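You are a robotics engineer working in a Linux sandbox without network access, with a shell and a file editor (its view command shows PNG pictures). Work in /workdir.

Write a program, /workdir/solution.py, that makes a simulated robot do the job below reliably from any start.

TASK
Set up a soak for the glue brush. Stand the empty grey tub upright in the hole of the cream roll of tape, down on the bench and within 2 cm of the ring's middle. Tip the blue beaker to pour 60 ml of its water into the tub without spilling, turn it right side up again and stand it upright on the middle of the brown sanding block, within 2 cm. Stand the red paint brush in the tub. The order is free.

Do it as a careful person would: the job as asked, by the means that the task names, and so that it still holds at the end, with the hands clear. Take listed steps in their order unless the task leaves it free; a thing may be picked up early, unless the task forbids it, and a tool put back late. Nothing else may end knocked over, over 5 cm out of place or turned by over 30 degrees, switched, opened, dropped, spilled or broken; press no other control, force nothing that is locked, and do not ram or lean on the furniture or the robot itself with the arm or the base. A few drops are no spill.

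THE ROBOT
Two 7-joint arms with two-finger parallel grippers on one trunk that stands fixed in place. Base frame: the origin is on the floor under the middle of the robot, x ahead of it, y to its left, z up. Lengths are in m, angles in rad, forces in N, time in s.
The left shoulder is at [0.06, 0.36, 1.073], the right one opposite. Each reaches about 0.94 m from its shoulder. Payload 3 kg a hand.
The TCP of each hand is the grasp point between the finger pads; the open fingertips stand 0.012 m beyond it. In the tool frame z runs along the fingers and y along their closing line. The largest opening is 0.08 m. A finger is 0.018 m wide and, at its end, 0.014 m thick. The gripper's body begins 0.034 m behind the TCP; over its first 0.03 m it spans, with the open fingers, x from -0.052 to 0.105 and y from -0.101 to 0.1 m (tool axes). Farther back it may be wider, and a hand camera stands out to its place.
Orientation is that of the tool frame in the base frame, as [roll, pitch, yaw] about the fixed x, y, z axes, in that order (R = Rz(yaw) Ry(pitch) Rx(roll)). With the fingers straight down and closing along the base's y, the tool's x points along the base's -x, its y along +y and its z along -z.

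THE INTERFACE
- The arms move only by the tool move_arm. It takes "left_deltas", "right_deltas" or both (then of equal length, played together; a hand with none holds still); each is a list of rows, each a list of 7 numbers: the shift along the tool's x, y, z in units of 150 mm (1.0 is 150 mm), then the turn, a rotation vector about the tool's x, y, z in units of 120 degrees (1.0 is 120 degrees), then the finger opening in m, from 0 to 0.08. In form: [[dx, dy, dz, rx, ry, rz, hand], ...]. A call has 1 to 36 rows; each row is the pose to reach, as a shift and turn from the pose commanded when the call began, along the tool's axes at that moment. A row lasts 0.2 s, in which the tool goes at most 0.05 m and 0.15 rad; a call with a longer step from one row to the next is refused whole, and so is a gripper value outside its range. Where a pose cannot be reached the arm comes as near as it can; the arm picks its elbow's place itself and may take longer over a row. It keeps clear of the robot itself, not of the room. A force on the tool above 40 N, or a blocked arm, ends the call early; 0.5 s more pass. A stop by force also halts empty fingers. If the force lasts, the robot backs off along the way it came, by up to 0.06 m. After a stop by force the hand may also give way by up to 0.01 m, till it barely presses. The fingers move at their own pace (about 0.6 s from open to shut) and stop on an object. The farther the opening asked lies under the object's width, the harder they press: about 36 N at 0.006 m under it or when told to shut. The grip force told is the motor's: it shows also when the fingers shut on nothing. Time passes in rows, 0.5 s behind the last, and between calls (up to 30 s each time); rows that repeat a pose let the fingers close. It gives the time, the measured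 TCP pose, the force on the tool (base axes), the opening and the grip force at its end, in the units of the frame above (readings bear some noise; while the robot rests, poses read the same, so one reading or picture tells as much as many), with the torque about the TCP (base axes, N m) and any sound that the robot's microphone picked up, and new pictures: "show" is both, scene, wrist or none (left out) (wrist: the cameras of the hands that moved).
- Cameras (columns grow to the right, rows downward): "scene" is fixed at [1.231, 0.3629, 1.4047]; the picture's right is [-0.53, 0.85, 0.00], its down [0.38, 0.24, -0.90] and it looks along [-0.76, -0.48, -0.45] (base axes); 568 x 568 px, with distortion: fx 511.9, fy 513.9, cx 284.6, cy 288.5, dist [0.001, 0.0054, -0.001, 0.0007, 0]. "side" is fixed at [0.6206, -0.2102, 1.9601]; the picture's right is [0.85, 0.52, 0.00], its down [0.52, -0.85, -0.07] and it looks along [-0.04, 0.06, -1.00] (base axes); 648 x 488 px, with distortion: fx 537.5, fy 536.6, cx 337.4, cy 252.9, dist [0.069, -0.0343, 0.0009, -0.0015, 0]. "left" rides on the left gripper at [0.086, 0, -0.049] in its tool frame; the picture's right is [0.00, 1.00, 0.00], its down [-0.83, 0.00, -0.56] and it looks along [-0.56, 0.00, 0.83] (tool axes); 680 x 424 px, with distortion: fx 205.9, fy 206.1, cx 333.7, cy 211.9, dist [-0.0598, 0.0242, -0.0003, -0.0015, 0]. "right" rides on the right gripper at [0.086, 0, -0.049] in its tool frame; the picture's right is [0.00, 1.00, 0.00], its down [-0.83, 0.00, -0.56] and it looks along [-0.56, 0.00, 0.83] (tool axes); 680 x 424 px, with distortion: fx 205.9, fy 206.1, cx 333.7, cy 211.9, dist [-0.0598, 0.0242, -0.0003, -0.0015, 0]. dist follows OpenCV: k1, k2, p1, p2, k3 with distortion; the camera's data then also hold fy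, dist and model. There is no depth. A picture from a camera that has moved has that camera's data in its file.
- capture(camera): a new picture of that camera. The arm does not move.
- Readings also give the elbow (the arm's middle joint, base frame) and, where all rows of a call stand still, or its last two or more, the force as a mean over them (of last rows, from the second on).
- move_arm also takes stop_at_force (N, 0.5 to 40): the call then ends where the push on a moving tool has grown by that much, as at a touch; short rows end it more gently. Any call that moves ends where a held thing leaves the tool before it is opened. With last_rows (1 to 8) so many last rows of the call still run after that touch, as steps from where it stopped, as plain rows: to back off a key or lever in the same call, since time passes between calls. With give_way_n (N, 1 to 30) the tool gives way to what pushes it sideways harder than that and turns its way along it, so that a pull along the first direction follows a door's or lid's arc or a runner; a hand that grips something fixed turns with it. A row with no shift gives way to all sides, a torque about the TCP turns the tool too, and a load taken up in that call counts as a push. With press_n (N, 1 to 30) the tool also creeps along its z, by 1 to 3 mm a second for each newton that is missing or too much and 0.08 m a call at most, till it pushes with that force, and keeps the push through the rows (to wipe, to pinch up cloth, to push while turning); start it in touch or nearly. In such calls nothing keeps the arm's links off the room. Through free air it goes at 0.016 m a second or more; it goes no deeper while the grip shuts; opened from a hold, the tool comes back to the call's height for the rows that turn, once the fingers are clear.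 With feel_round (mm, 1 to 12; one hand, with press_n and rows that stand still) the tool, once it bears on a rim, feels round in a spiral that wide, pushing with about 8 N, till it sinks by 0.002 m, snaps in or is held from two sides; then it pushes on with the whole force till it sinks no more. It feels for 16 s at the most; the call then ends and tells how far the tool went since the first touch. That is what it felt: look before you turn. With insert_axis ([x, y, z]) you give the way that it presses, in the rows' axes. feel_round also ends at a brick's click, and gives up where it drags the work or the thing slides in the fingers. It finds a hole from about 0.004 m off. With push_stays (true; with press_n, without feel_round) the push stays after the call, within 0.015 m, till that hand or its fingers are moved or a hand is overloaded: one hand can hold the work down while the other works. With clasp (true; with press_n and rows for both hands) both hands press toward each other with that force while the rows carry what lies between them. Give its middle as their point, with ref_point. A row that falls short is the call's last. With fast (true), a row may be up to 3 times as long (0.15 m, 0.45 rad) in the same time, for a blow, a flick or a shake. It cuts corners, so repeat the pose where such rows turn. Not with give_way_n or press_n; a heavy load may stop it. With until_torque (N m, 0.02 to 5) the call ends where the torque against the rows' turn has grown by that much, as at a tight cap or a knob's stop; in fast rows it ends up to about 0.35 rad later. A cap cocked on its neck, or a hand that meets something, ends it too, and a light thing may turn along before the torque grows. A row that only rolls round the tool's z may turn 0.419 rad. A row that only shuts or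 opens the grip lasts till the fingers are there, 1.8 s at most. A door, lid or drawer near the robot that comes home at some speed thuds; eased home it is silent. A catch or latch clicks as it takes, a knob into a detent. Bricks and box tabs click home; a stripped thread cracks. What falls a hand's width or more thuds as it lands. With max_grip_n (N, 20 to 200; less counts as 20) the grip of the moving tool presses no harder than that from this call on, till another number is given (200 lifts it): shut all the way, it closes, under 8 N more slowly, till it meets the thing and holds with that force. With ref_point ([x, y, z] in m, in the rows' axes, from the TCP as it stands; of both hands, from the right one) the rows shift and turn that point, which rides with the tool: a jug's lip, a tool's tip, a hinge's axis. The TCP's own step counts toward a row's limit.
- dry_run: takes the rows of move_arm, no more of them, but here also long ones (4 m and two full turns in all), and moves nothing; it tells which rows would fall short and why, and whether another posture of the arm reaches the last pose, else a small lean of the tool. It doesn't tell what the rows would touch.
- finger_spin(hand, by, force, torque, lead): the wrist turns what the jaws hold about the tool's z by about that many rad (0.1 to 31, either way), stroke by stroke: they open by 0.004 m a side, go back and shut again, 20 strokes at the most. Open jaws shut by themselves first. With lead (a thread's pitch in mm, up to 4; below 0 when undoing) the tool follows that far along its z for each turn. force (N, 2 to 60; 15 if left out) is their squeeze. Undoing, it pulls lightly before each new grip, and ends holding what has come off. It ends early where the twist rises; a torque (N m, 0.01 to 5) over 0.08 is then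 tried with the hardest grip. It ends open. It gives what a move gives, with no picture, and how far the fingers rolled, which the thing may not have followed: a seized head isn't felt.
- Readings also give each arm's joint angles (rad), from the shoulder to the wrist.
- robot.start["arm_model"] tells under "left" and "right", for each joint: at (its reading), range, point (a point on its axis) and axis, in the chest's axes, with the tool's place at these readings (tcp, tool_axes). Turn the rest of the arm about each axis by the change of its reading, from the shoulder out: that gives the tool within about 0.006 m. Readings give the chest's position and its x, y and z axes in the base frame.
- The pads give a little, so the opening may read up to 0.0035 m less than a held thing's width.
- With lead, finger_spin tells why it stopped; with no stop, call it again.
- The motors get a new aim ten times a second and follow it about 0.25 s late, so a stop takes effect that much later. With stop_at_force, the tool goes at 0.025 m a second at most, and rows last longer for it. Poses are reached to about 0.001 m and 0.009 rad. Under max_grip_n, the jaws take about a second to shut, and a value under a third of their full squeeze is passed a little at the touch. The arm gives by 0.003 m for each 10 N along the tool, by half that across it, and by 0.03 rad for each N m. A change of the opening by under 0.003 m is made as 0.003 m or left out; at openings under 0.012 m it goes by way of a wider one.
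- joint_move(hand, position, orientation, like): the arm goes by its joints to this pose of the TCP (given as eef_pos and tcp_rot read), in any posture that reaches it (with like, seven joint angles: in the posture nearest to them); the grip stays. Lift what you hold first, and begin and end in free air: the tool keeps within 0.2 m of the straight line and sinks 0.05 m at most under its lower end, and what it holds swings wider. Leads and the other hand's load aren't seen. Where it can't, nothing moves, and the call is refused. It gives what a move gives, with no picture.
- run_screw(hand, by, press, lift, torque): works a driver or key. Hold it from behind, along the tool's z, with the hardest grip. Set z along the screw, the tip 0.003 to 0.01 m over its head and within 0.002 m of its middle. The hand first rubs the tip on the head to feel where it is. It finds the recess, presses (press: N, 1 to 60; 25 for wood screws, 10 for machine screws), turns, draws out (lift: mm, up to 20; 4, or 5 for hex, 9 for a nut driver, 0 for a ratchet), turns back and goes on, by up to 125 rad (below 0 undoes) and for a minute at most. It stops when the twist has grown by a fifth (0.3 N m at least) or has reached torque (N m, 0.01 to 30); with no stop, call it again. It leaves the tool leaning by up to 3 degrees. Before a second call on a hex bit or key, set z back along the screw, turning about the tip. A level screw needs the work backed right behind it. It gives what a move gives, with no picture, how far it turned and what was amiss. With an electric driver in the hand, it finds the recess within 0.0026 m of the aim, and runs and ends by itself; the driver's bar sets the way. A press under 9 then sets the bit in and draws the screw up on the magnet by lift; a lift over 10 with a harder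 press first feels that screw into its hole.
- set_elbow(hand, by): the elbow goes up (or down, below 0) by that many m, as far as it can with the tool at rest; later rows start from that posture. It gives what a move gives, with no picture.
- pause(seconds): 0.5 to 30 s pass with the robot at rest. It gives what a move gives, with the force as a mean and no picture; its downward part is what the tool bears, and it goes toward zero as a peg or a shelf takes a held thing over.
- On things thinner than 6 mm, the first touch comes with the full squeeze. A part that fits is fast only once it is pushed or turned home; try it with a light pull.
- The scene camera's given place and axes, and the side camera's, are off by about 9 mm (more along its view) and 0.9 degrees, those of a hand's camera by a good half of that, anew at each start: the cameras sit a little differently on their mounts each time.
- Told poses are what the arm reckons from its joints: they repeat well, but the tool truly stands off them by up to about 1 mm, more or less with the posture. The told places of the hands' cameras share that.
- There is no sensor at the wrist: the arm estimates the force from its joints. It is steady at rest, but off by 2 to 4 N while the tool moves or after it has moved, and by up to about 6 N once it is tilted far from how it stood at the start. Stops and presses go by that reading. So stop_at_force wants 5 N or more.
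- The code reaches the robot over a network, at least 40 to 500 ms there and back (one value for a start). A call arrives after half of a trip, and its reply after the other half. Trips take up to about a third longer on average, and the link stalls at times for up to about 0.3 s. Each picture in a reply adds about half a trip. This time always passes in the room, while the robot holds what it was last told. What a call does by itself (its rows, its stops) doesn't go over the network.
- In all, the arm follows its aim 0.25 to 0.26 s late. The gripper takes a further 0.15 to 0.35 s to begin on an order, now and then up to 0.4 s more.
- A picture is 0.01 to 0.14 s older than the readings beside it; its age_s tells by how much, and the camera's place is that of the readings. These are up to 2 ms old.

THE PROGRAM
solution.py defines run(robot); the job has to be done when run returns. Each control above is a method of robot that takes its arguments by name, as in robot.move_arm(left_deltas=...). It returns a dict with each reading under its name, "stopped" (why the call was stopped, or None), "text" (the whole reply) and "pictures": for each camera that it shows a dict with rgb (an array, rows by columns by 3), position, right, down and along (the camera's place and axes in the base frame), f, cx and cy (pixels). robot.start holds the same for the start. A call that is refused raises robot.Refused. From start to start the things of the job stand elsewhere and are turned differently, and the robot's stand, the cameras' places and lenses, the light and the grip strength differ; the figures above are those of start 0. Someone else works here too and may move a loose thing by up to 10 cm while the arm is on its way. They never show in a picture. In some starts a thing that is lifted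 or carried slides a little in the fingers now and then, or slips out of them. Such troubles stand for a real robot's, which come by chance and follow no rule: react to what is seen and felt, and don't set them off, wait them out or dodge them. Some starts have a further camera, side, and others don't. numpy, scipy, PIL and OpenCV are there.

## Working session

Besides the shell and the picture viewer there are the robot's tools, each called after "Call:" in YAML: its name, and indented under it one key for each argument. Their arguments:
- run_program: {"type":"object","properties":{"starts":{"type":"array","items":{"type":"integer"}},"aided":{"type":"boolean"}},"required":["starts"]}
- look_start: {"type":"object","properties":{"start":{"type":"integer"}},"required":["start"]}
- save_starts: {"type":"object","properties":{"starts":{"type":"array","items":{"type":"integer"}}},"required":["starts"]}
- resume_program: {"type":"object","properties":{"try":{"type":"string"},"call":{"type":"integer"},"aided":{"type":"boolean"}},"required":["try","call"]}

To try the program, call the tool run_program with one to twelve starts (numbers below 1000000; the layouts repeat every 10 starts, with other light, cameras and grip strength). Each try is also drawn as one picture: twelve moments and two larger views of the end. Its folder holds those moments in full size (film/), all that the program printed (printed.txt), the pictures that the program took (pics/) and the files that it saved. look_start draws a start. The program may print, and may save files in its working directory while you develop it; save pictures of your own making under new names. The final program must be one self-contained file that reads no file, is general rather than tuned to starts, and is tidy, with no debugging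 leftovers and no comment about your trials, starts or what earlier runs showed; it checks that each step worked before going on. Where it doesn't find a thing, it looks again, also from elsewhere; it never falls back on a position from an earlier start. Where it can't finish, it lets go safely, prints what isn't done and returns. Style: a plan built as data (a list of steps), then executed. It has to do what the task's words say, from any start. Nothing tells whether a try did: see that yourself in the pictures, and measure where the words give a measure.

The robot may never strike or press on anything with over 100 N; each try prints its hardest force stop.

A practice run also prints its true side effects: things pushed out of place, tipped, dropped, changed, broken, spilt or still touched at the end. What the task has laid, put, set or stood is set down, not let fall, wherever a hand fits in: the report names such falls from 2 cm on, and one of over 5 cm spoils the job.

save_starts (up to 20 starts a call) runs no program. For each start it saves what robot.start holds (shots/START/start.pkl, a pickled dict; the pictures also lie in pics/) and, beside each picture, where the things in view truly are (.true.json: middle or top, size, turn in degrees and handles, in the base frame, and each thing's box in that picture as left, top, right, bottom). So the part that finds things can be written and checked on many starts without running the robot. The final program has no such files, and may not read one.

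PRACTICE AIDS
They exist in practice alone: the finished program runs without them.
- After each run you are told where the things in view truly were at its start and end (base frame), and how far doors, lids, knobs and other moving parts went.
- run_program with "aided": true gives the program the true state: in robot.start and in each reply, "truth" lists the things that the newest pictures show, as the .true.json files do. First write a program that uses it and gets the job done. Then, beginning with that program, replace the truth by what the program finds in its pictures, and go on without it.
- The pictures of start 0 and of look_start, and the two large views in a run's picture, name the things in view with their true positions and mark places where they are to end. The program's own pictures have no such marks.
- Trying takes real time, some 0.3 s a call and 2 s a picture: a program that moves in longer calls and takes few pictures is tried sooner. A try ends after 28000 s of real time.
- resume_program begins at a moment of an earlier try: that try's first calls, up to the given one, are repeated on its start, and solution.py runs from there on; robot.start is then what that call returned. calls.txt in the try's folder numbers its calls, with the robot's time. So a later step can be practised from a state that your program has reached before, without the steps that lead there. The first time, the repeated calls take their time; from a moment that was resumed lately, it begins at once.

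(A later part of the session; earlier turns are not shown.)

```bash
cd /workdir && cat src/c_routes.py src/d_camera.py src/dev.py src/devrun.py
```

```text
# ---------------------------------------------------------------- routes

TUB_GRIP_DEPTH, BEAKER_GRIP_DEPTH, BRUSH_GRIP_AT = 0.019, 0.015, 0.140
BRUSH_SLANT = rad(16)


def backed_off(pose):
    return pose.shifted(-0.04 * pose.R[:, 2])


def swivel(pose, pivot, target, angle, count):
    """Poses that carry `pivot` to `target` while they turn by `angle` about the vertical."""
    spins = [(k / count, turn(UP * angle * k / count)) for k in range(1, count + 1)]
    return [Pose(pivot + share * (target - pivot) + spin @ (pose.p - pivot), spin @ pose.R)
            for share, spin in spins]


def tub_grip(foot, heading, lean):
    return Pose(foot + UP * (TUB_H - TUB_GRIP_DEPTH + 0.012 * np.sin(abs(lean))), tool_axes(heading, lean))


def tub_routes(arm, tub, ring):
    """Ways to take the tub from above and to carry it into the ring."""
    routes = []
    for offset, lean in product(rad(np.arange(0, 360, 20)), rad([0, 12, 24])):
        heading = arm.outward((tub + ring) / 2) + offset
        grip = tub_grip(tub, heading, lean)
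        seat = grip.shifted(ring - tub)
        poses = [grip.shifted(UP * 0.14), grip.shifted(UP * 0.05), grip, grip.shifted(UP * 0.04),
                 seat.shifted(UP * 0.04), seat, seat.shifted(UP * 0.08)]
        routes.append(Route((heading, lean), poses, 1.5 * lean + 0.15 * np.cos(offset)))
    return routes


def beaker_grip(foot, heading, lean):
    return Pose(foot + UP * (BEAKER_H - BEAKER_GRIP_DEPTH) - 0.005 * level(heading), tool_axes(heading, lean))


def beside(grip):
    """Where the open hand waits before it slides round the beaker."""
    return grip.shifted(0.03 * UP - 0.025 * grip.R[:, 2])


def beaker_routes(arm, beaker):
    """Ways to take the beaker from its side, with the camera looking down into it."""
    inward = -np.sign(arm.shoulder[1])
    routes = []
    for offset, lean in product(rad(np.arange(30, 125, 10)), rad([60, 50])):
        heading = arm.outward(beaker) + inward * offset
        grip = beaker_grip(beaker, heading, lean)
        poses = [beside(grip).shifted(UP * 0.11), beside(grip), grip, grip.shifted(UP * 0.10)]
        routes.append(Route((heading, lean), poses, 3 * (rad(60) - lean)))
    return routes


def tipped_beaker(tub, heading, tilt):
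    """The beaker, its x toward the lip, tipped over the tub's middle and just clear of its rim."""
    wall = tilt + np.arctan2(BEAKER_R - BEAKER_FOOT_R, BEAKER_H)
    rise = 0.013 + 0.012 * np.cos(tilt) ** 2 + min(BEAKER_H * np.cos(wall), (TUB_R - 0.002) / np.tan(wall))
    axes = turn(UP * heading) @ turn([0, tilt, 0])
    lip = tub + UP * (TUB_H + rise) - 0.002 * level(heading)
    return Pose(lip - axes @ [BEAKER_R, 0, BEAKER_H], axes)


def with_lip(held, skew):
    """The beaker's pose in the hand with its x turned `skew` away from the fingers' direction."""
    axis = held.R[:, 2]
    x = turn(axis * skew) @ unit(np.cross(axis, [0, 1, 0]))
    return Pose(held.p, np.column_stack([x, np.cross(axis, x), axis]))


def wrapped(angle):
    return (angle + np.pi) % (2 * np.pi) - np.pi


def carry(tool, held, goal, count=6):
    """Tool poses that take a held thing, upright as it is, to the pose `goal`."""
    now = tool @ held
    angle = wrapped(bearing(goal.R[:, 0]) - bearing(now.R[:, 0]))
    return swivel(tool, now.p, goal.p, angle, count)[:-1] + [goal @ held.inverse()]


def pour_routes(tool, held, tub, last_tilt):
    """Ways to bring the held beaker over the tub and to tip it."""
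    routes = []
    for spin, skew in product(rad(np.arange(-70, 71, 10)), rad([-40, -20, 0, 20, 40])):
        lipped = with_lip(held, skew)
        heading = bearing((tool @ lipped).R[:, 0]) + spin
        poses = carry(tool, lipped, tipped_beaker(tub, heading, 0))
        poses += [tipped_beaker(tub, heading, t) @ lipped.inverse() for t in np.linspace(0, last_tilt, 9)[1:]]
        routes.append(Route((heading, skew), poses, 0.6 * skew ** 2))
    return routes


def set_down_routes(tool, held, spot):
    """Ways to carry the beaker to where it does not hide a spot, to stand it there and to draw away."""
    routes, lipped = [], with_lip(held, 0)
    now = tool @ lipped
    for spin, aside in product(rad(np.arange(-90, 91, 15)), rad([-60, -30, 0, 30, 60])):
        heading = bearing(now.R[:, 0]) + spin
        over = Pose(at_height(spot, now.p[2]), turn(UP * heading))
        back = -0.115 * level(heading + aside)
        down = Pose(spot, over.R) @ lipped.inverse()
        poses = carry(tool, lipped, over.shifted(back))
        poses += [over @ lipped.inverse(), down, backed_off(down), backed_off(down).shifted(UP * 0.1)]
        routes.append(Route(heading, poses, 8 * max(0, back[0]) + 3 * max(0, back[1] * np.sign(spot[1]))))
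    return routes


def brush_grip(brush, flip, lean):
    """The tool round the handle; the brush's frame has x from the bristle tips to the handle, z up."""
    heading = bearing(brush.R[:, 0]) + flip
    tips = 0.012 * np.cos(lean) + 0.009 * abs(np.sin(lean))
    spot = brush.place([BRUSH_GRIP_AT - 0.006 * np.sin(lean) * np.cos(flip), 0, 0])
    return Pose(spot + UP * (tips + 0.0015), tool_axes(heading, lean))


def standing_brush(tub, heading, slant):
    """The brush on the tub's floor, its handle slanting toward `heading`."""
    axes = turn(UP * heading) @ turn([0, slant - np.pi / 2, 0])
    return Pose(tub + UP * (TUB_FLOOR + 0.002) - axes[:, 2] * BRUSH_HALF_THICK, axes)


def dip_poses(tub, heading, held):
    """Tool poses over the tub, on its floor and against its rim."""
    steep = standing_brush(tub, heading, BRUSH_SLANT / 2)
    brush = [steep.shifted(UP * (TUB_H + 0.02)), steep, standing_brush(tub, heading, BRUSH_SLANT)]
    return [pose @ held.inverse() for pose in brush]


def dip_routes(tool, held, tub):
    """Ways to turn the held brush bristles down and to stand it in the tub."""
    routes, now = [], tool @ held
    facing = bearing(np.cross(now.R[:, 1], UP))
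    for spin in rad(np.arange(-200, 201, 20)):
        over, floor, rim = dip_poses(tub, facing + spin, held)
        start = Pose(tool.p, turn(-UP * spin) @ over.R)
        poses = [Pose(tool.p + (over.p - tool.p) * k / 10,
                      turn(UP * spin * k / 10) @ tool.toward(start, k / 10).R) for k in range(1, 11)]
        routes.append(Route(facing + spin, poses + [floor, rim, backed_off(rim)]))
    return routes


def brush_routes(brush):
    """Ways to pinch the handle, with the camera at either end of the brush."""
    routes = []
    for flip, lean in [(0, 0), (0, rad(-8)), (0, rad(8)), (np.pi, rad(30)), (np.pi, rad(24))]:
        grip = brush_grip(brush, flip, lean)
        routes.append(Route((flip, lean), [grip.shifted(UP * 0.2), grip.shifted(UP * 0.06), grip]))
    return routes


# ---------------------------------------------------------------- the hand cameras

FINGER_PARTS = [box_points([-0.01, 0.01], [-0.001, 0.016], [0.0115, -0.008]),
                np.vstack([box_points([-0.01, 0.01], [0.003, 0.016], [-0.006]),
                           box_points([-0.011, 0.011], [0.014, 0.029], [-0.022, -0.04])])]
PALM = box_points([-0.02, 0.019], [-0.105, 0.105], [-0.0335, -0.04])
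PAD_CORNER = np.array([0.009, 0.0093, 0.0093])


class View:
    """One picture of a hand camera, with the camera's corrected pose.

    `clear` marks what the hand does not cover; in the twin view `in_hand` the fingers count as background.
    """

    def __init__(self, picture, tool, opening, mount, wood):
        self.rgb, self.tool, self.opening = picture["rgb"], tool, opening
        self.focal = np.array([picture["f"], picture.get("fy", picture["f"])])
        self.centre = np.array([picture["cx"], picture["cy"]])
        self.dist = np.array(picture.get("dist", np.zeros(5)), float)
        axes = np.column_stack([picture["right"], picture["down"], picture["along"]])
        self.told = Pose(np.array(picture["position"], float), Rotation.from_matrix(axes).as_matrix())
        self.pose = self.told @ mount
        self.smooth = blur(self.rgb.astype(np.float32), 0.6)
        r, g, b = cv2.split(np.log(self.smooth + 6))
        self.tones = cv2.merge([(r + g + b) / 3, r - b, g - (r + b) / 2]) - np.float32(wood)
        self.clear = np.pad(np.ones(np.subtract(self.rgb.shape[:2], 4), np.float32), 2)
        self.hide(tool.place(PALM))
        self.in_hand = self.without([])
        for part, side in product(FINGER_PARTS, (-1, 1)):
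            self.hide(tool.place((part + [0, opening / 2, 0]) * [1, side, 1]))

    def distort(self, xy):
        k1, k2, p1, p2, k3 = self.dist
        x, y = xy[..., 0], xy[..., 1]
        r2 = x * x + y * y
        gain = 1 + r2 * (k1 + r2 * (k2 + r2 * k3))
        return np.stack([x * gain + 2 * p1 * x * y + p2 * (r2 + 2 * x * x),
                         y * gain + p1 * (r2 + 2 * y * y) + 2 * p2 * x * y], -1)

    def project(self, points):
        local = (points - self.pose.p) @ self.pose.R
        xy = np.clip(local[..., :2] / np.maximum(local[..., 2:], 1e-4), -3, 3)
        return self.distort(xy) * self.focal + self.centre

    def rays(self, pixels):
        """Directions of pixels in the camera's own axes."""
        goal = (pixels - self.centre) / self.focal
        xy = goal
        for _ in range(20):
            xy = xy + 0.8 * (goal - self.distort(xy))
        return np.concatenate([xy, np.ones_like(xy[..., :1])], -1)

    def hide(self, corners):
        """Leave out what lies behind a convex body."""
        pairs = np.array(list(combinations(corners, 2)))
        share = np.linspace(0, 1, 5)[:, None, None]
        pixels = self.project(share * pairs[:, 0] + (1 - share) * pairs[:, 1]).reshape(-1, 2)
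        cv2.fillConvexPoly(self.clear, cv2.convexHull(np.round(pixels).astype(np.int32)), 0)

    def without(self, bodies):
        view = copy(self)
        view.clear = self.clear.copy()
        for corners in bodies:
            view.hide(corners)
        return view

    def from_above(self, xs, ys, z):
        """The pixel of each point of a level grid; xs run down the rows, ys along the columns."""
        grid = np.stack(np.broadcast_arrays(xs[:, None], ys, z), -1)
        return self.project(grid).astype(np.float32)


def sample(image, pixels):
    """Interpolate an image at an array of pixels; it is zero outside."""
    grid = pixels.astype(np.float32).reshape(len(pixels), -1, 2)
    return cv2.remap(image, grid, None, cv2.INTER_LINEAR).reshape(pixels.shape[:-1] + image.shape[2:])


def grey_of(rgb):
    return cv2.cvtColor(rgb, cv2.COLOR_RGB2GRAY).astype(np.float32)


def blur(image, sigma):
    return cv2.GaussianBlur(image, (0, 0), sigma)


def soften(misses, scale):
    """Residuals whose squares level off beyond `scale`, so that outliers count for little."""
    return np.sign(misses) * scale * np.sqrt(np.log1p((misses / scale) ** 2))


def landmarks(view):
    """Features of the bench as seen from above: their rays, descriptors and rough places."""
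    xs, ys = np.arange(0.45, 1.0, 0.001), view.tool.p[1] + np.arange(-0.35, 0.35, 0.001)
    pixels = view.from_above(xs, ys, BENCH_GUESS)
    top = cv2.remap(np.log(grey_of(view.rgb) + 8), pixels, None, cv2.INTER_CUBIC)
    grain = blur(top, 0.8) - blur(top, 10)
    grain = np.clip(128 + 50 * grain / (np.sqrt(blur(grain ** 2, 12)) + 0.01), 0, 255).astype(np.uint8)
    clear = (sample(view.clear, pixels) > 0.99).astype(np.uint8)
    keys, descriptors = cv2.SIFT_create(2500, contrastThreshold=0.02).detectAndCompute(
        grain, cv2.erode(clear, np.ones((15, 15))))
    if len(keys) < 20:
        raise Setback("the picture shows too little of the bench")
    cells = np.array([key.pt for key in keys])
    return unit(view.rays(sample(pixels, cells).astype(float))), descriptors, cells * 0.001 + [ys[0], xs[0]]


def shared_landmarks(views):
    """For each feature seen twice: the numbers of the two views and the two rays."""
    marks, pairs = [landmarks(view) for view in views], []
    for i, j in combinations(range(len(views)), 2):
        (rays_i, looks_i, places_i), (rays_j, looks_j, places_j) = marks[i], marks[j]
        for best, second in cv2.BFMatcher().knnMatch(looks_i, looks_j, k=2):
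            a, b = best.queryIdx, best.trainIdx
            if best.distance < 0.8 * second.distance and apart(places_i[a], places_j[b]) < 0.035:
                pairs.append((i, j, rays_i[a], rays_j[b]))
    if len(pairs) < 60:
        raise Setback("the pictures have too little in common")
    return map(np.array, zip(*pairs))


def pad_corners(view, grey):
    """Where the dark pads meet the light fingers at their tips: tool points and their pixels."""
    points, pixels = [], []
    for side in (-1, 1):
        corner = PAD_CORNER * [1, side, 1] + [0, side * view.opening / 2, 0]
        ys, zs = side * np.arange(-60, 61) * 1e-4, np.arange(-130, 71) * 1e-4
        grid = view.project(view.tool.place(corner + np.stack(np.broadcast_arrays(0, ys, zs[:, None]), -1)))
        patch = blur(sample(grey, grid), 3)
        column = np.argmax(np.gradient(patch[:90].mean(0)))
        row = np.argmax(np.gradient(patch[:, max(0, column - 55):max(1, column - 10)].mean(1)))
        points.append(corner)
        pixels.append(grid[row, column])
    return np.array(points), np.array(pixels)


def calibrate(views):
    """Find how the camera really sits on the hand, and the height of the bench."""
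    first, second, rays_a, rays_b = shared_landmarks(views)
    focal, spread = views[0].focal[0], np.array([0.005, 0.005, 0.012, 0.008, 0.008, 0.008])

    def cross_rays(x):
        """By how many pixels the rays miss each other, their height there, and pixels per m of height."""
        for view in views:
            view.pose = view.told @ Pose(x[:3], turn(x[3:6]))
        origins, axes = np.array([v.pose.p for v in views]), np.array([v.pose.R for v in views])
        a, b = (axes[first] @ rays_a[..., None])[..., 0], (axes[second] @ rays_b[..., None])[..., 0]
        normal, base = np.cross(a, b), origins[second] - origins[first]
        sine = np.linalg.norm(normal, axis=1) + 1e-6
        far_a, far_b = ((np.cross(base, ray) * normal).sum(1) / sine ** 2 for ray in (b, a))
        scale = focal / np.hypot(far_a, far_b)
        return (base * normal).sum(1) / sine * scale, origins[first, 2] + far_a * a[:, 2], sine * scale

    def misses(x, tolerance):
        return np.r_[soften(cross_rays(x)[0], tolerance), 0.3 * x[:6] / spread]

    x = np.zeros(6)
    for tolerance in (3, 0.5):
        x = least_squares(misses, x, args=[tolerance], x_scale=0.01).x
    miss, heights, _ = cross_rays(x)
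    if np.sum(np.abs(miss) < 0.8) < 50:
        raise Setback("the pictures do not agree with each other")
    levels = BENCH_GUESS + np.arange(-0.02, 0.02, 0.0005)
    bench = levels[np.exp(-((heights - levels[:, None]) / 0.002) ** 2).sum(1).argmax()]
    on_bench = (np.abs(heights - bench) < 0.005) & (np.abs(miss) < 0.8)
    corners, seen = pad_corners(views[0], np.median([grey_of(view.rgb) for view in views], axis=0))

    def all_misses(x):
        _, heights, weights = cross_rays(x)
        pads = views[0].project(views[0].tool.place(corners)) - seen
        return np.r_[misses(x, 0.4), soften((heights - x[6]) * weights, 0.4)[on_bench],
                     3 * soften(pads.ravel(), 3)]

    x = least_squares(all_misses, np.r_[x, bench], x_scale=0.01).x
    return Pose(x[:3], turn(x[3:6])), x[6]
import pickle
LOG = []; TAG = ['']
def TRACE(arm, r):
    if r is arm.robot.start: return
    LOG.append(dict(side=arm.side, tag=TAG[0], r={k: v for k, v in r.items() if k != 'text'}, pose=tuple(arm.pose), aim=tuple(arm.aim)))
    h = arm.side
    extra = [l for l in r['text'].split('\n') if not l.startswith(('left', 'right', 'chest', 't:'))]
    DBG.append(f"{len(LOG)} {TAG[0]} {h[0]} t={r['t']} {np.round(arm.pose.p, 4)} off={np.round((arm.pose.p-arm.aim.p)*1000,1)} o={r[h+'_opening']} g={r[h+'_gripper_force']} F={r[h+'_ft_force']} q={np.round(arm.posture,2)} {extra}")
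DBG = []
def SAVE(robot):
    for e in LOG:
        for p in e['r'].get('pictures', {}).values():
            if isinstance(p['rgb'], np.ndarray): p['rgb'] = cv2.imencode('.png', p['rgb'])[1].tobytes()
    pickle.dump(dict(start=robot.start, log=LOG), open('log.pkl', 'wb'))
    open('dbg.txt', 'w').write('\n'.join(DBG) + '\n')
def PIC(hand, r):
    LOG.append(dict(side=hand.side, tag=TAG[0], r={k: v for k, v in r.items() if k != 'text'}, pose=tuple(hand.pose), aim=tuple(hand.aim), mount=tuple(hand.mount), wood=hand.wood, opening=hand.opening))
    LOG[-1]['r']['pictures'] = {k: dict(p) for k, p in r['pictures'].items()}
    DBG.append(f"{len(LOG)} {TAG[0]} picture")
    return r
def run(robot):
    try: job(robot)
    except Setback as e: print('SETBACK',TAG[0],e)
    finally: SAVE(robot)
```

```bash
cd /workdir && cat src/e_find.py src/f_water.py
```

```text
# ---------------------------------------------------------------- finding things

# Ranges of brightness, red over blue and green over both, as logarithms relative to the bench's wood.
COLOURS = {
    "grey": [(-1.8, 0.8), (-0.60, -0.20), (-0.08, 0.02)],
    "teal": [(-1.5, 0.3), (-1.30, -0.42), (-0.06, 0.10)],
    "cream": [(0.05, 0.8), (-0.24, -0.10), (-0.01, 0.07)],
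    "cork": [(-0.9, 0.3), (0.28, 0.70), (0.01, 0.12)],
    "red": [(-1.3, 0.2), (0.45, 1.40), (-0.70, -0.28)],
    "black": [(-3.0, -1.0), (-0.50, 0.40), (-0.20, 0.05)],
}
COLOUR_SLACK = np.array([0.25, 0.09, 0.04], np.float32)
EDGE_WEIGHTS = np.array([1.0, 2.0, 2.0], np.float32)

Part = namedtuple("Part", "colour points")
Shape = namedtuple("Shape", "parts headings least_score")
Fit = namedtuple("Fit", "x support seen")


def hoops(*sections, count=48):
    """Points on level circles, each given as (height, radius)."""
    round_ = np.array([level(a) for a in np.linspace(0, 2 * np.pi, count, endpoint=False)])
    return np.vstack([round_ * radius + UP * z for z, radius in sections])


def ribs(*sections):
    """Points on ellipses across the x axis, each given as (x, half width, half thickness)."""
    return np.vstack([np.roll(hoops((x, 1), count=12) * [width, thick, 1], 1, axis=1)
                      for x, width, thick in sections])


SHAPES = {
    "tub": Shape([Part("grey", hoops((0, TUB_R - 0.002), (0.003, TUB_R), (TUB_H, TUB_R))),
                  Part(None, hoops((TUB_H, TUB_R - 0.002)))], [0], 0.5),
    "ring": Shape([Part("cream", hoops((0, RING_R), (RING_H, RING_R))),
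                   Part("hole", hoops((RING_H, RING_CORE_R)))], [0], 0.3),
    "beaker": Shape([Part("teal", hoops((0, BEAKER_FOOT_R), (BEAKER_H, BEAKER_R)))], [0], 0.4),
    "block": Shape([Part("cork", box_points([-0.5, 0.5], [-0.5, 0.5], [0, 1]) * BLOCK_SIZE)],
                   rad(np.arange(0, 180, 6)), 0.25),
    "brush": Shape([Part(colour, ribs(*sections) + UP * BRUSH_HALF_THICK) for colour, sections in [
        ("black", [(0.001, 0.021, 0.005), (0.044, 0.021, 0.007)]),
        ("grey", [(0.044, 0.0205, 0.007), (0.0755, 0.0205, 0.007)]),
        ("red", [(0.0755, 0.0195, 0.006), (0.088, 0.017, 0.006), (0.110, 0.008, 0.005)]),
        ("red", [(0.110, 0.008, 0.005), (0.150, 0.0122, 0.006), (0.166, 0.0112, 0.006),
                 (0.175, 0.0075, 0.005), (0.1795, 0.001, 0.001)])]], rad(np.arange(0, 360, 6)), 0.25),
}


def wood_tone(views, bench):
    """The usual tone of the bench's front strip, by which all colours are judged."""
    tones = []
    for view in views:
        pixels = view.from_above(np.arange(0.62, 0.78, 0.004), view.tool.p[1] + np.arange(-0.2, 0.2, 0.004), bench)
        tones.append(sample(view.tones, pixels)[sample(view.clear, pixels) > 0.99])
    return np.median(np.vstack(tones), axis=0)


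def likeness(tones, colour):
    low, high = np.array(COLOURS[colour], np.float32).T
    return np.exp(-(((tones - np.clip(tones, low, high)) / COLOUR_SLACK) ** 2).sum(-1))


def plan_view(views, xs, ys, z, colours):
    """Maps of a level plane, merged over the views: two of the edges' direction, then one per colour."""
    total, weights = 0, 1e-3
    for view in views:
        pixels = view.from_above(xs, ys, z)
        tones = sample(view.tones, pixels)
        along_x, along_y = np.gradient(blur(tones * EDGE_WEIGHTS, 0.8), axis=(0, 1))
        xx, yy, xy = (along_x ** 2).sum(2), (along_y ** 2).sum(2), (along_x * along_y).sum(2)
        maps = [(xx - yy) / (xx + yy + 0.002), 2 * xy / (xx + yy + 0.002)] + [likeness(tones, c) for c in colours]
        aside = np.hypot(xs[:, None] - view.pose.p[0], ys - view.pose.p[1]) / (view.pose.p[2] - z)
        weight = cv2.erode(sample(view.clear, pixels), np.ones((5, 5))) / (1 + aside ** 2) ** 2
        total, weights = total + weight * np.array(maps), weights + weight
    unseen = np.array([0, 0] + [0.3] * len(colours))[:, None, None]
    return ((total + 1e-3 * unseen) / weights).astype(np.float32)


def stencils(shape, heading, cell, colours):
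    """What plan_view would show of the shape; its origin lies in the middle."""
    half = int(max(np.abs(part.points[:, :2]).max() for part in shape.parts) * 1.2 / cell) + 3
    owner = np.zeros((2 * half + 1,) * 2, np.uint8)
    for part in (part for part in shape.parts if part.colour):
        cells = (part.points @ turn(UP * heading).T)[:, 1::-1] / cell + half
        number = colours.index(part.colour) + 1 if part.colour in colours else 0
        cv2.fillConvexPoly(owner, cv2.convexHull(np.round(cells * 16).astype(np.int32)), number, shift=4)
    areas = [(owner == k + 1).astype(np.float32) for k in range(len(colours))]
    along_x, along_y = np.gradient(blur(np.sum(areas, axis=0), 0.8))
    edges = np.array([along_x ** 2 - along_y ** 2, 2 * along_x * along_y]) / (along_x ** 2 + along_y ** 2).sum()
    return [*edges] + [area / area.sum() for area in areas]


def search(views, shape, floor, low, high, count=3):
    """The likeliest poses of a shape that stands on `floor`, between two corners of the bench."""
    cell, colours = 0.002, list(dict.fromkeys(part.colour for part in shape.parts if part.colour in COLOURS))
    xs, ys = np.arange(low[0], high[0], cell), np.arange(low[1], high[1], cell)
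    maps = plan_view(views, xs, ys, floor + shape.parts[0].points[:, 2].max(), colours)
    best, headings = np.zeros(maps.shape[1:]), np.zeros(maps.shape[1:])
    for heading in shape.headings:
        match = [cv2.filter2D(layer, -1, stencil, borderType=cv2.BORDER_CONSTANT)
                 for layer, stencil in zip(maps, stencils(shape, heading, cell, colours))]
        score = (0.1 + match[0] + match[1]) * np.mean(match[2:], axis=0) * np.min(match[2:], axis=0).clip(0) ** 0.3
        headings[score > best], best = heading, np.maximum(best, score)
    rows, columns = np.nonzero(best == ndimage.maximum_filter(best, 15))
    order = np.argsort(-best[rows, columns])[:count]
    return [(best[i, j], Pose(np.array([xs[i], ys[j], floor]), turn(UP * headings[i, j])))
            for i, j in zip(rows[order], columns[order])]


def outline(view, points):
    """Spots along the outline of a convex body: two corner numbers and the share of the second."""
    local = (points - view.pose.p) @ view.pose.R
    flat = np.clip(local[:, :2] / np.maximum(local[:, 2:], 1e-3), -3, 3) * view.focal
    hull = cv2.convexHull(flat.astype(np.float32), returnPoints=False)[:, 0]
    lengths = np.r_[0, np.cumsum(np.linalg.norm(flat[np.roll(hull, -1)] - flat[hull], axis=1))]
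    marks = np.interp(np.arange(1, lengths[-1], 2.5), lengths, np.arange(len(lengths)))
    index = marks.astype(int)
    return hull[index], np.roll(hull, -1)[index], (marks - index)[:, None]


def steps_across(view, pixels, normals, reach, colour):
    """Offsets along the normals to the nearest good edge, and how clear it is (0 to 1).

    Far searches go by where the colour ends, near ones by any change in the picture.
    """
    offsets = np.arange(-reach - 1.5, reach + 1.6, 0.5)
    line = pixels[:, None] + normals[:, None] * offsets[:, None]
    tones = sample(view.tones, line)
    slope = np.linalg.norm(np.gradient(tones * EDGE_WEIGHTS, 0.5, axis=1), axis=2)
    if reach < 3:
        signal = np.linalg.norm(np.gradient(sample(view.smooth, line), axis=1), axis=2)
    elif colour in COLOURS:
        inside = likeness(tones, colour)
        signal = np.sqrt(slope) * (0.02 - ndimage.gaussian_filter1d(inside, 3, axis=1, order=1)).clip(0)
    else:
        signal = slope
    peaks = (signal[:, 1:-1] >= signal[:, :-2]) & (signal[:, 1:-1] > signal[:, 2:])
    best = 1 + np.argmax(peaks * signal[:, 1:-1] * np.exp(-(offsets[1:-1] / reach) ** 2 / 2), axis=1)
    rows = np.arange(len(line))
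    before, top, after = signal[rows, best - 1], signal[rows, best], signal[rows, best + 1]
    fraction = np.clip(0.25 * (after - before) / (2 * top - before - after + 1e-9), -0.25, 0.25)
    return offsets[best] + fraction, peaks[rows, best - 1] * np.clip(slope[rows, best] / 0.05 - 0.3, 0, 1)


def fit(view, model, spread, reaches, x=None):
    """Fit the outlines of `model(x)`, a list of convex parts, to the picture's edges.

    `spread` tells how far each number of x is expected to lie from zero.
    """
    x = np.zeros(len(spread)) if x is None else x
    for reach in reaches:
        parts = model(x)
        spots = [outline(view, part.points) for part in parts]

        def trace(x, ahead=0.0):
            return view.project(np.vstack([part.points[a] + (share + ahead) * (part.points[b] - part.points[a])
                                           for part, (a, b, share) in zip(model(x), spots)]))

        pixels = trace(x)
        normals = unit((trace(x, 0.01) - pixels)[:, ::-1] * [1, -1] + 1e-12)
        borders = np.cumsum([len(a) for a, _, _ in spots])[:-1]
        offsets, weights = np.hstack([
            steps_across(view, p, n, reach, part.colour)
            for part, p, n in zip(parts, np.split(pixels, borders), np.split(normals, borders))])
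        seen = sample(view.clear, pixels) > 0.99
        weights *= seen * (sample(view.clear, pixels + normals * offsets[:, None]) > 0.99)

        def misses(x):
            gaps = ((trace(x) - pixels) * normals).sum(1) - offsets
            return np.r_[weights * soften(gaps, 0.25 * reach), 0.5 * reach * x / spread]

        x = least_squares(misses, x, x_scale=spread, max_nfev=12, xtol=1e-4).x
    close = np.abs(((trace(x) - pixels) * normals).sum(1) - offsets) < 1.0
    return Fit(x, (weights * close).sum() / max(1, seen.sum()), seen.mean())


def moved(pose, x):
    """The pose shifted by x[:3] and turned about its origin by the rotation vector x[3:6]."""
    return Pose(pose.p + x[:3], turn(x[3:6]) @ pose.R)


def placed(shape, pose):
    return [Part(part.colour, pose.place(part.points)) for part in shape.parts]


def leaning_brush(view, tub):
    """How red the picture is, at best, along the handle of a brush that leans on the tub's rim."""
    handles = [tub + UP * TUB_H + level(heading) * radius
               + (level(heading + skew) * np.sin(slant) + UP * np.cos(slant)) * np.linspace(-0.01, 0.07, 12)[:, None]
               for heading, radius, skew, slant in product(rad(np.arange(0, 360, 10)), (0.02, 0.028),
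                                                           rad([-25, 0, 25]), rad(np.arange(10, 41, 10)))]
    pixels = view.project(np.array(handles))
    return (likeness(sample(view.tones, pixels), "red") * sample(view.clear, pixels)).mean(1).max()


def settle(view, shape, pose):
    """Refine the pose of a thing that stands on a level top; gives the pose and the fit."""
    spread = np.array([0.01, 0.01, 0.0004, 1e-5, 1e-5, 0.1 if len(shape.headings) > 1 else 1e-5])
    reach = max(3.0, 0.004 * view.focal[0] / np.linalg.norm(pose.p - view.pose.p))
    result = fit(view, lambda x: placed(shape, moved(pose, x)), spread, [reach, 3, 2, 1.5])
    return moved(pose, result.x), result
# ---------------------------------------------------------------- things in the hand, and the water

BEAKER_FLOOR, BEAKER_BORE, BEAKER_TAPER = 0.004, 0.0248, 0.084
WATER_INDEX = 1.33
BRIMMING_MARK = BEAKER_H + 0.005  # water bulges a little before it runs over the lip
ROUND = hoops((0, 1), count=120)


def slid(held, x):
    """A pose in the tool's frame after a slide x[:3] and a turn x[3] between the pads."""
    return Pose(x[:3], turn([0, x[3], 0])) @ held


def track(view, shape, held, slack):
    """Where a held thing is now, from where it was last seen in the hand; gives the pose and the fit."""
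    spread = np.array([0.01, 0.001, 0.01, slack])

    def attempt(x):
        return fit(view.in_hand, lambda x: placed(shape, view.tool @ slid(held, x)), spread,
                   [9, 5, 2.9, 2, 1.5], np.array(x, float))

    best = attempt([0, 0, 0, 0])
    if best.support < 0.75:
        shifts = [[0.01 * np.cos(a), 0, 0.01 * np.sin(a), 0] for a in np.arange(6) * np.pi / 3]
        others = map(attempt, shifts + [[0, 0, 0, slack], [0, 0, 0, -slack]])
        best = max([best, *others], key=lambda result: result.support)
    return slid(held, best.x), best


def bore(z):
    return BEAKER_BORE + BEAKER_TAPER * z


def water_volume(tilt, mark):
    """What the tilted beaker holds when the water reaches up to `mark` on its low side."""
    z = BEAKER_FLOOR + (np.arange(400) + 0.5) / 400 * (BEAKER_H - BEAKER_FLOOR)
    edge = np.clip(((z - mark) / np.tan(max(tilt, 0.01)) + bore(mark)) / bore(z), -1, 1)
    areas = bore(z) ** 2 * (np.arccos(edge) - edge * np.sqrt(1 - edge ** 2))
    return 1e6 * areas.mean() * (BEAKER_H - BEAKER_FLOOR)


def tilt_retaining(volume):
    """The tilt at which this much water stays in the beaker."""
    return brentq(lambda tilt: water_volume(tilt, BRIMMING_MARK) - np.clip(volume, 1, 150), rad(5), rad(89))


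def tilt_of(pose):
    return np.arccos(np.clip(pose.R[2, 2], -1, 1))


def water_edges(view, beaker, mark):
    """Pixels of the water's outline and of the floor's edge, and which of the latter lie dry."""
    up = beaker.R[2]
    lean = np.hypot(*up[:2]) + 1e-9
    surface = mark * up[2] - bore(mark) * lean
    z = (surface - BEAKER_BORE * ROUND @ up) / np.maximum(up[2] + BEAKER_TAPER * ROUND @ up, 1e-3)
    z = np.clip(z, BEAKER_FLOOR, BEAKER_H)[:, None]
    floor = ROUND * bore(BEAKER_FLOOR) + UP * BEAKER_FLOOR
    depth = surface - floor @ up
    line = ROUND * bore(z) + UP * z + np.minimum(depth, 0)[:, None] * up * [1, 1, 0] / lean ** 2
    floor, below = beaker.place(floor), np.maximum(depth, 0)
    above = view.pose.p[2] - beaker.p[2] - surface
    aside, share = np.linalg.norm((floor - view.pose.p)[:, :2], axis=1), 1 / WATER_INDEX
    for _ in range(3):
        slant = np.arctan2(aside, above + share * below)
        share = np.cos(slant) / np.sqrt(WATER_INDEX ** 2 - np.sin(slant) ** 2)
    return view.project(np.array([beaker.place(line), floor + UP * ((1 - share) * below)[:, None]])), depth < 0


def read_water(view, held, least=5.0, most=150.0):
    """The beaker's pose in the hand, the ml of water in it, and how well the picture bears them out.

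    The wall looks warmer under water and the floor warmer still; where the floor lies dry it is dark.
    """
    mouth = held.place(UP * BEAKER_H)
    signs = cv2.merge([view.tones[..., 1], view.tones[..., 0] / 2, view.tones[..., 1] / 2 - view.tones[..., 0]])

    def turned(x):
        spin = turn([x[2], x[1], 0])
        return Pose(mouth + spin @ (held.p - mouth), spin @ held.R)

    def edges(x):
        return water_edges(view, view.tool @ turned(x), x[0])

    def volume(x):
        return water_volume(tilt_of(view.tool @ turned(x)), x[0])

    def falls(x, offsets):
        """The edges' pixels and outward normals, and how steeply the telling tone falls along these."""
        pixels, dry = edges(x)
        normals = unit((np.roll(pixels, -1, 1) - np.roll(pixels, 1, 1))[..., ::-1] * [-1, 1] + 1e-9)
        line, nudge = pixels[:, :, None] + normals[:, :, None] * offsets[:, None], 0.7 * normals[:, :, None]
        fall = sample(signs, line - nudge) - sample(signs, line + nudge)
        return pixels, normals, np.where(dry[:, None], [fall[0, ..., 1], fall[1, ..., 2]], fall[..., 0])

    def evidence(x):
        return np.tanh(falls(x, np.zeros(1))[2] / 0.1).mean((1, 2))

    guesses = [[mark, angle, 0] for mark in np.arange(0.012, 0.095, 0.002) for angle in rad(np.arange(-24, 25))]
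    x = max((x for x in guesses if least <= volume(x) <= most), key=lambda x: evidence(x).sum() - 0.3 * abs(x[1]))
    offsets = np.arange(-2, 2.1, 0.25)
    for _ in range(3):
        pixels, normals, fall = falls(x, offsets)
        peak = np.maximum(0, fall - 0.6 * fall.max(2, keepdims=True).clip(0)) + 1e-9
        seen = pixels + normals * (peak @ offsets / peak.sum(2))[..., None]
        weights = np.clip(fall.max(2) / 0.08, 0, 1)
        x = least_squares(lambda x: np.r_[(weights * soften(((edges(x)[0] - seen) * normals).sum(2), 0.4)).ravel(),
                                          turned(x).R[1, 2] / 0.03],
                          x, x_scale=[0.001, 0.01, 0.01], max_nfev=10).x
    global RES; RES=(((edges(x)[0] - seen) * normals).sum(2),weights,x,edges(x))
    return turned(x), volume(x), evidence(x)
```

Call:
run_program:
  starts: [20]
  aided: true

```text
start 20: the program ran to its end; ended at 276 s after 170 calls; force stops 0; side effects: none; picture: runs/013_start20/film.png
truly, at the start (base frame, m): glue tub middle [0.594, -0.304, 0.893], turned 177.0 degrees; workbench top top [0.952, -0.05, 0.85], turned -180.0 degrees; water beaker middle [0.763, 0.109, 0.89], turned -119.0 degrees; sanding block middle [0.619, 0.197, 0.865], turned 156.0 degrees; paint brush middle [0.732, -0.461, 0.857], turned -128.0 degrees; masking tape middle [0.749, -0.042, 0.862], turned -180.0 degrees
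truly, at the end (base frame, m): glue tub middle [0.749, -0.042, 0.893], turned 177.0 degrees; workbench top top [0.952, -0.05, 0.85], turned -180.0 degrees; water beaker middle [0.617, 0.196, 0.92], turned -106.0 degrees; sanding block middle [0.619, 0.197, 0.865], turned 156.0 degrees; paint brush middle [0.75, -0.019, 0.929], turned -93.0 degrees
truly, parts that move: left bench drawer slides from 0 (shut) to 380 (open) mm: 0 at the start, 0 to 0 on the way, 0 at the end; drawer box right wheel turns from 0 (shut) to 360 (open) degrees: 0 at the start, 0 to 0 on the way, 0 at the end; side panel runner roller turns from 0 (shut) to 360 (open) degrees: 0 at the start, 0 to 0 on the way, 0 at the end; clutch collar turns from 0 (shut) to 315 (open) degrees: 315 at the start, 315 to 315 on the way, 315 at the end; screwdriver bit turns from 0 (shut) to 360 (open) degrees: 0 at the start, 0 to 0 on the way, 0 at the end; right bench drawer slides from 0 (shut) to 380 (open) mm: 0 at the start, 0 to 0 on the way, 0 at the end; screwdriver trigger slides from 0 (shut) to 7 (open) mm: -0 at the start, -0 to -0 on the way, -0 at the end; direction switch slides from 0 (shut) to 12 (open) mm: 0 at the start, 0 to 0 on the way, 0 at the end
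Poured 60.1 ml.
Setback in 'stand the brush in the tub': the right arm was stopped: stopped in row 8 (right hand): the held thing left the tool; the commanded pose is now the measured one
Setback in 'stand the brush in the tub': the brush has been moved
All done.
```

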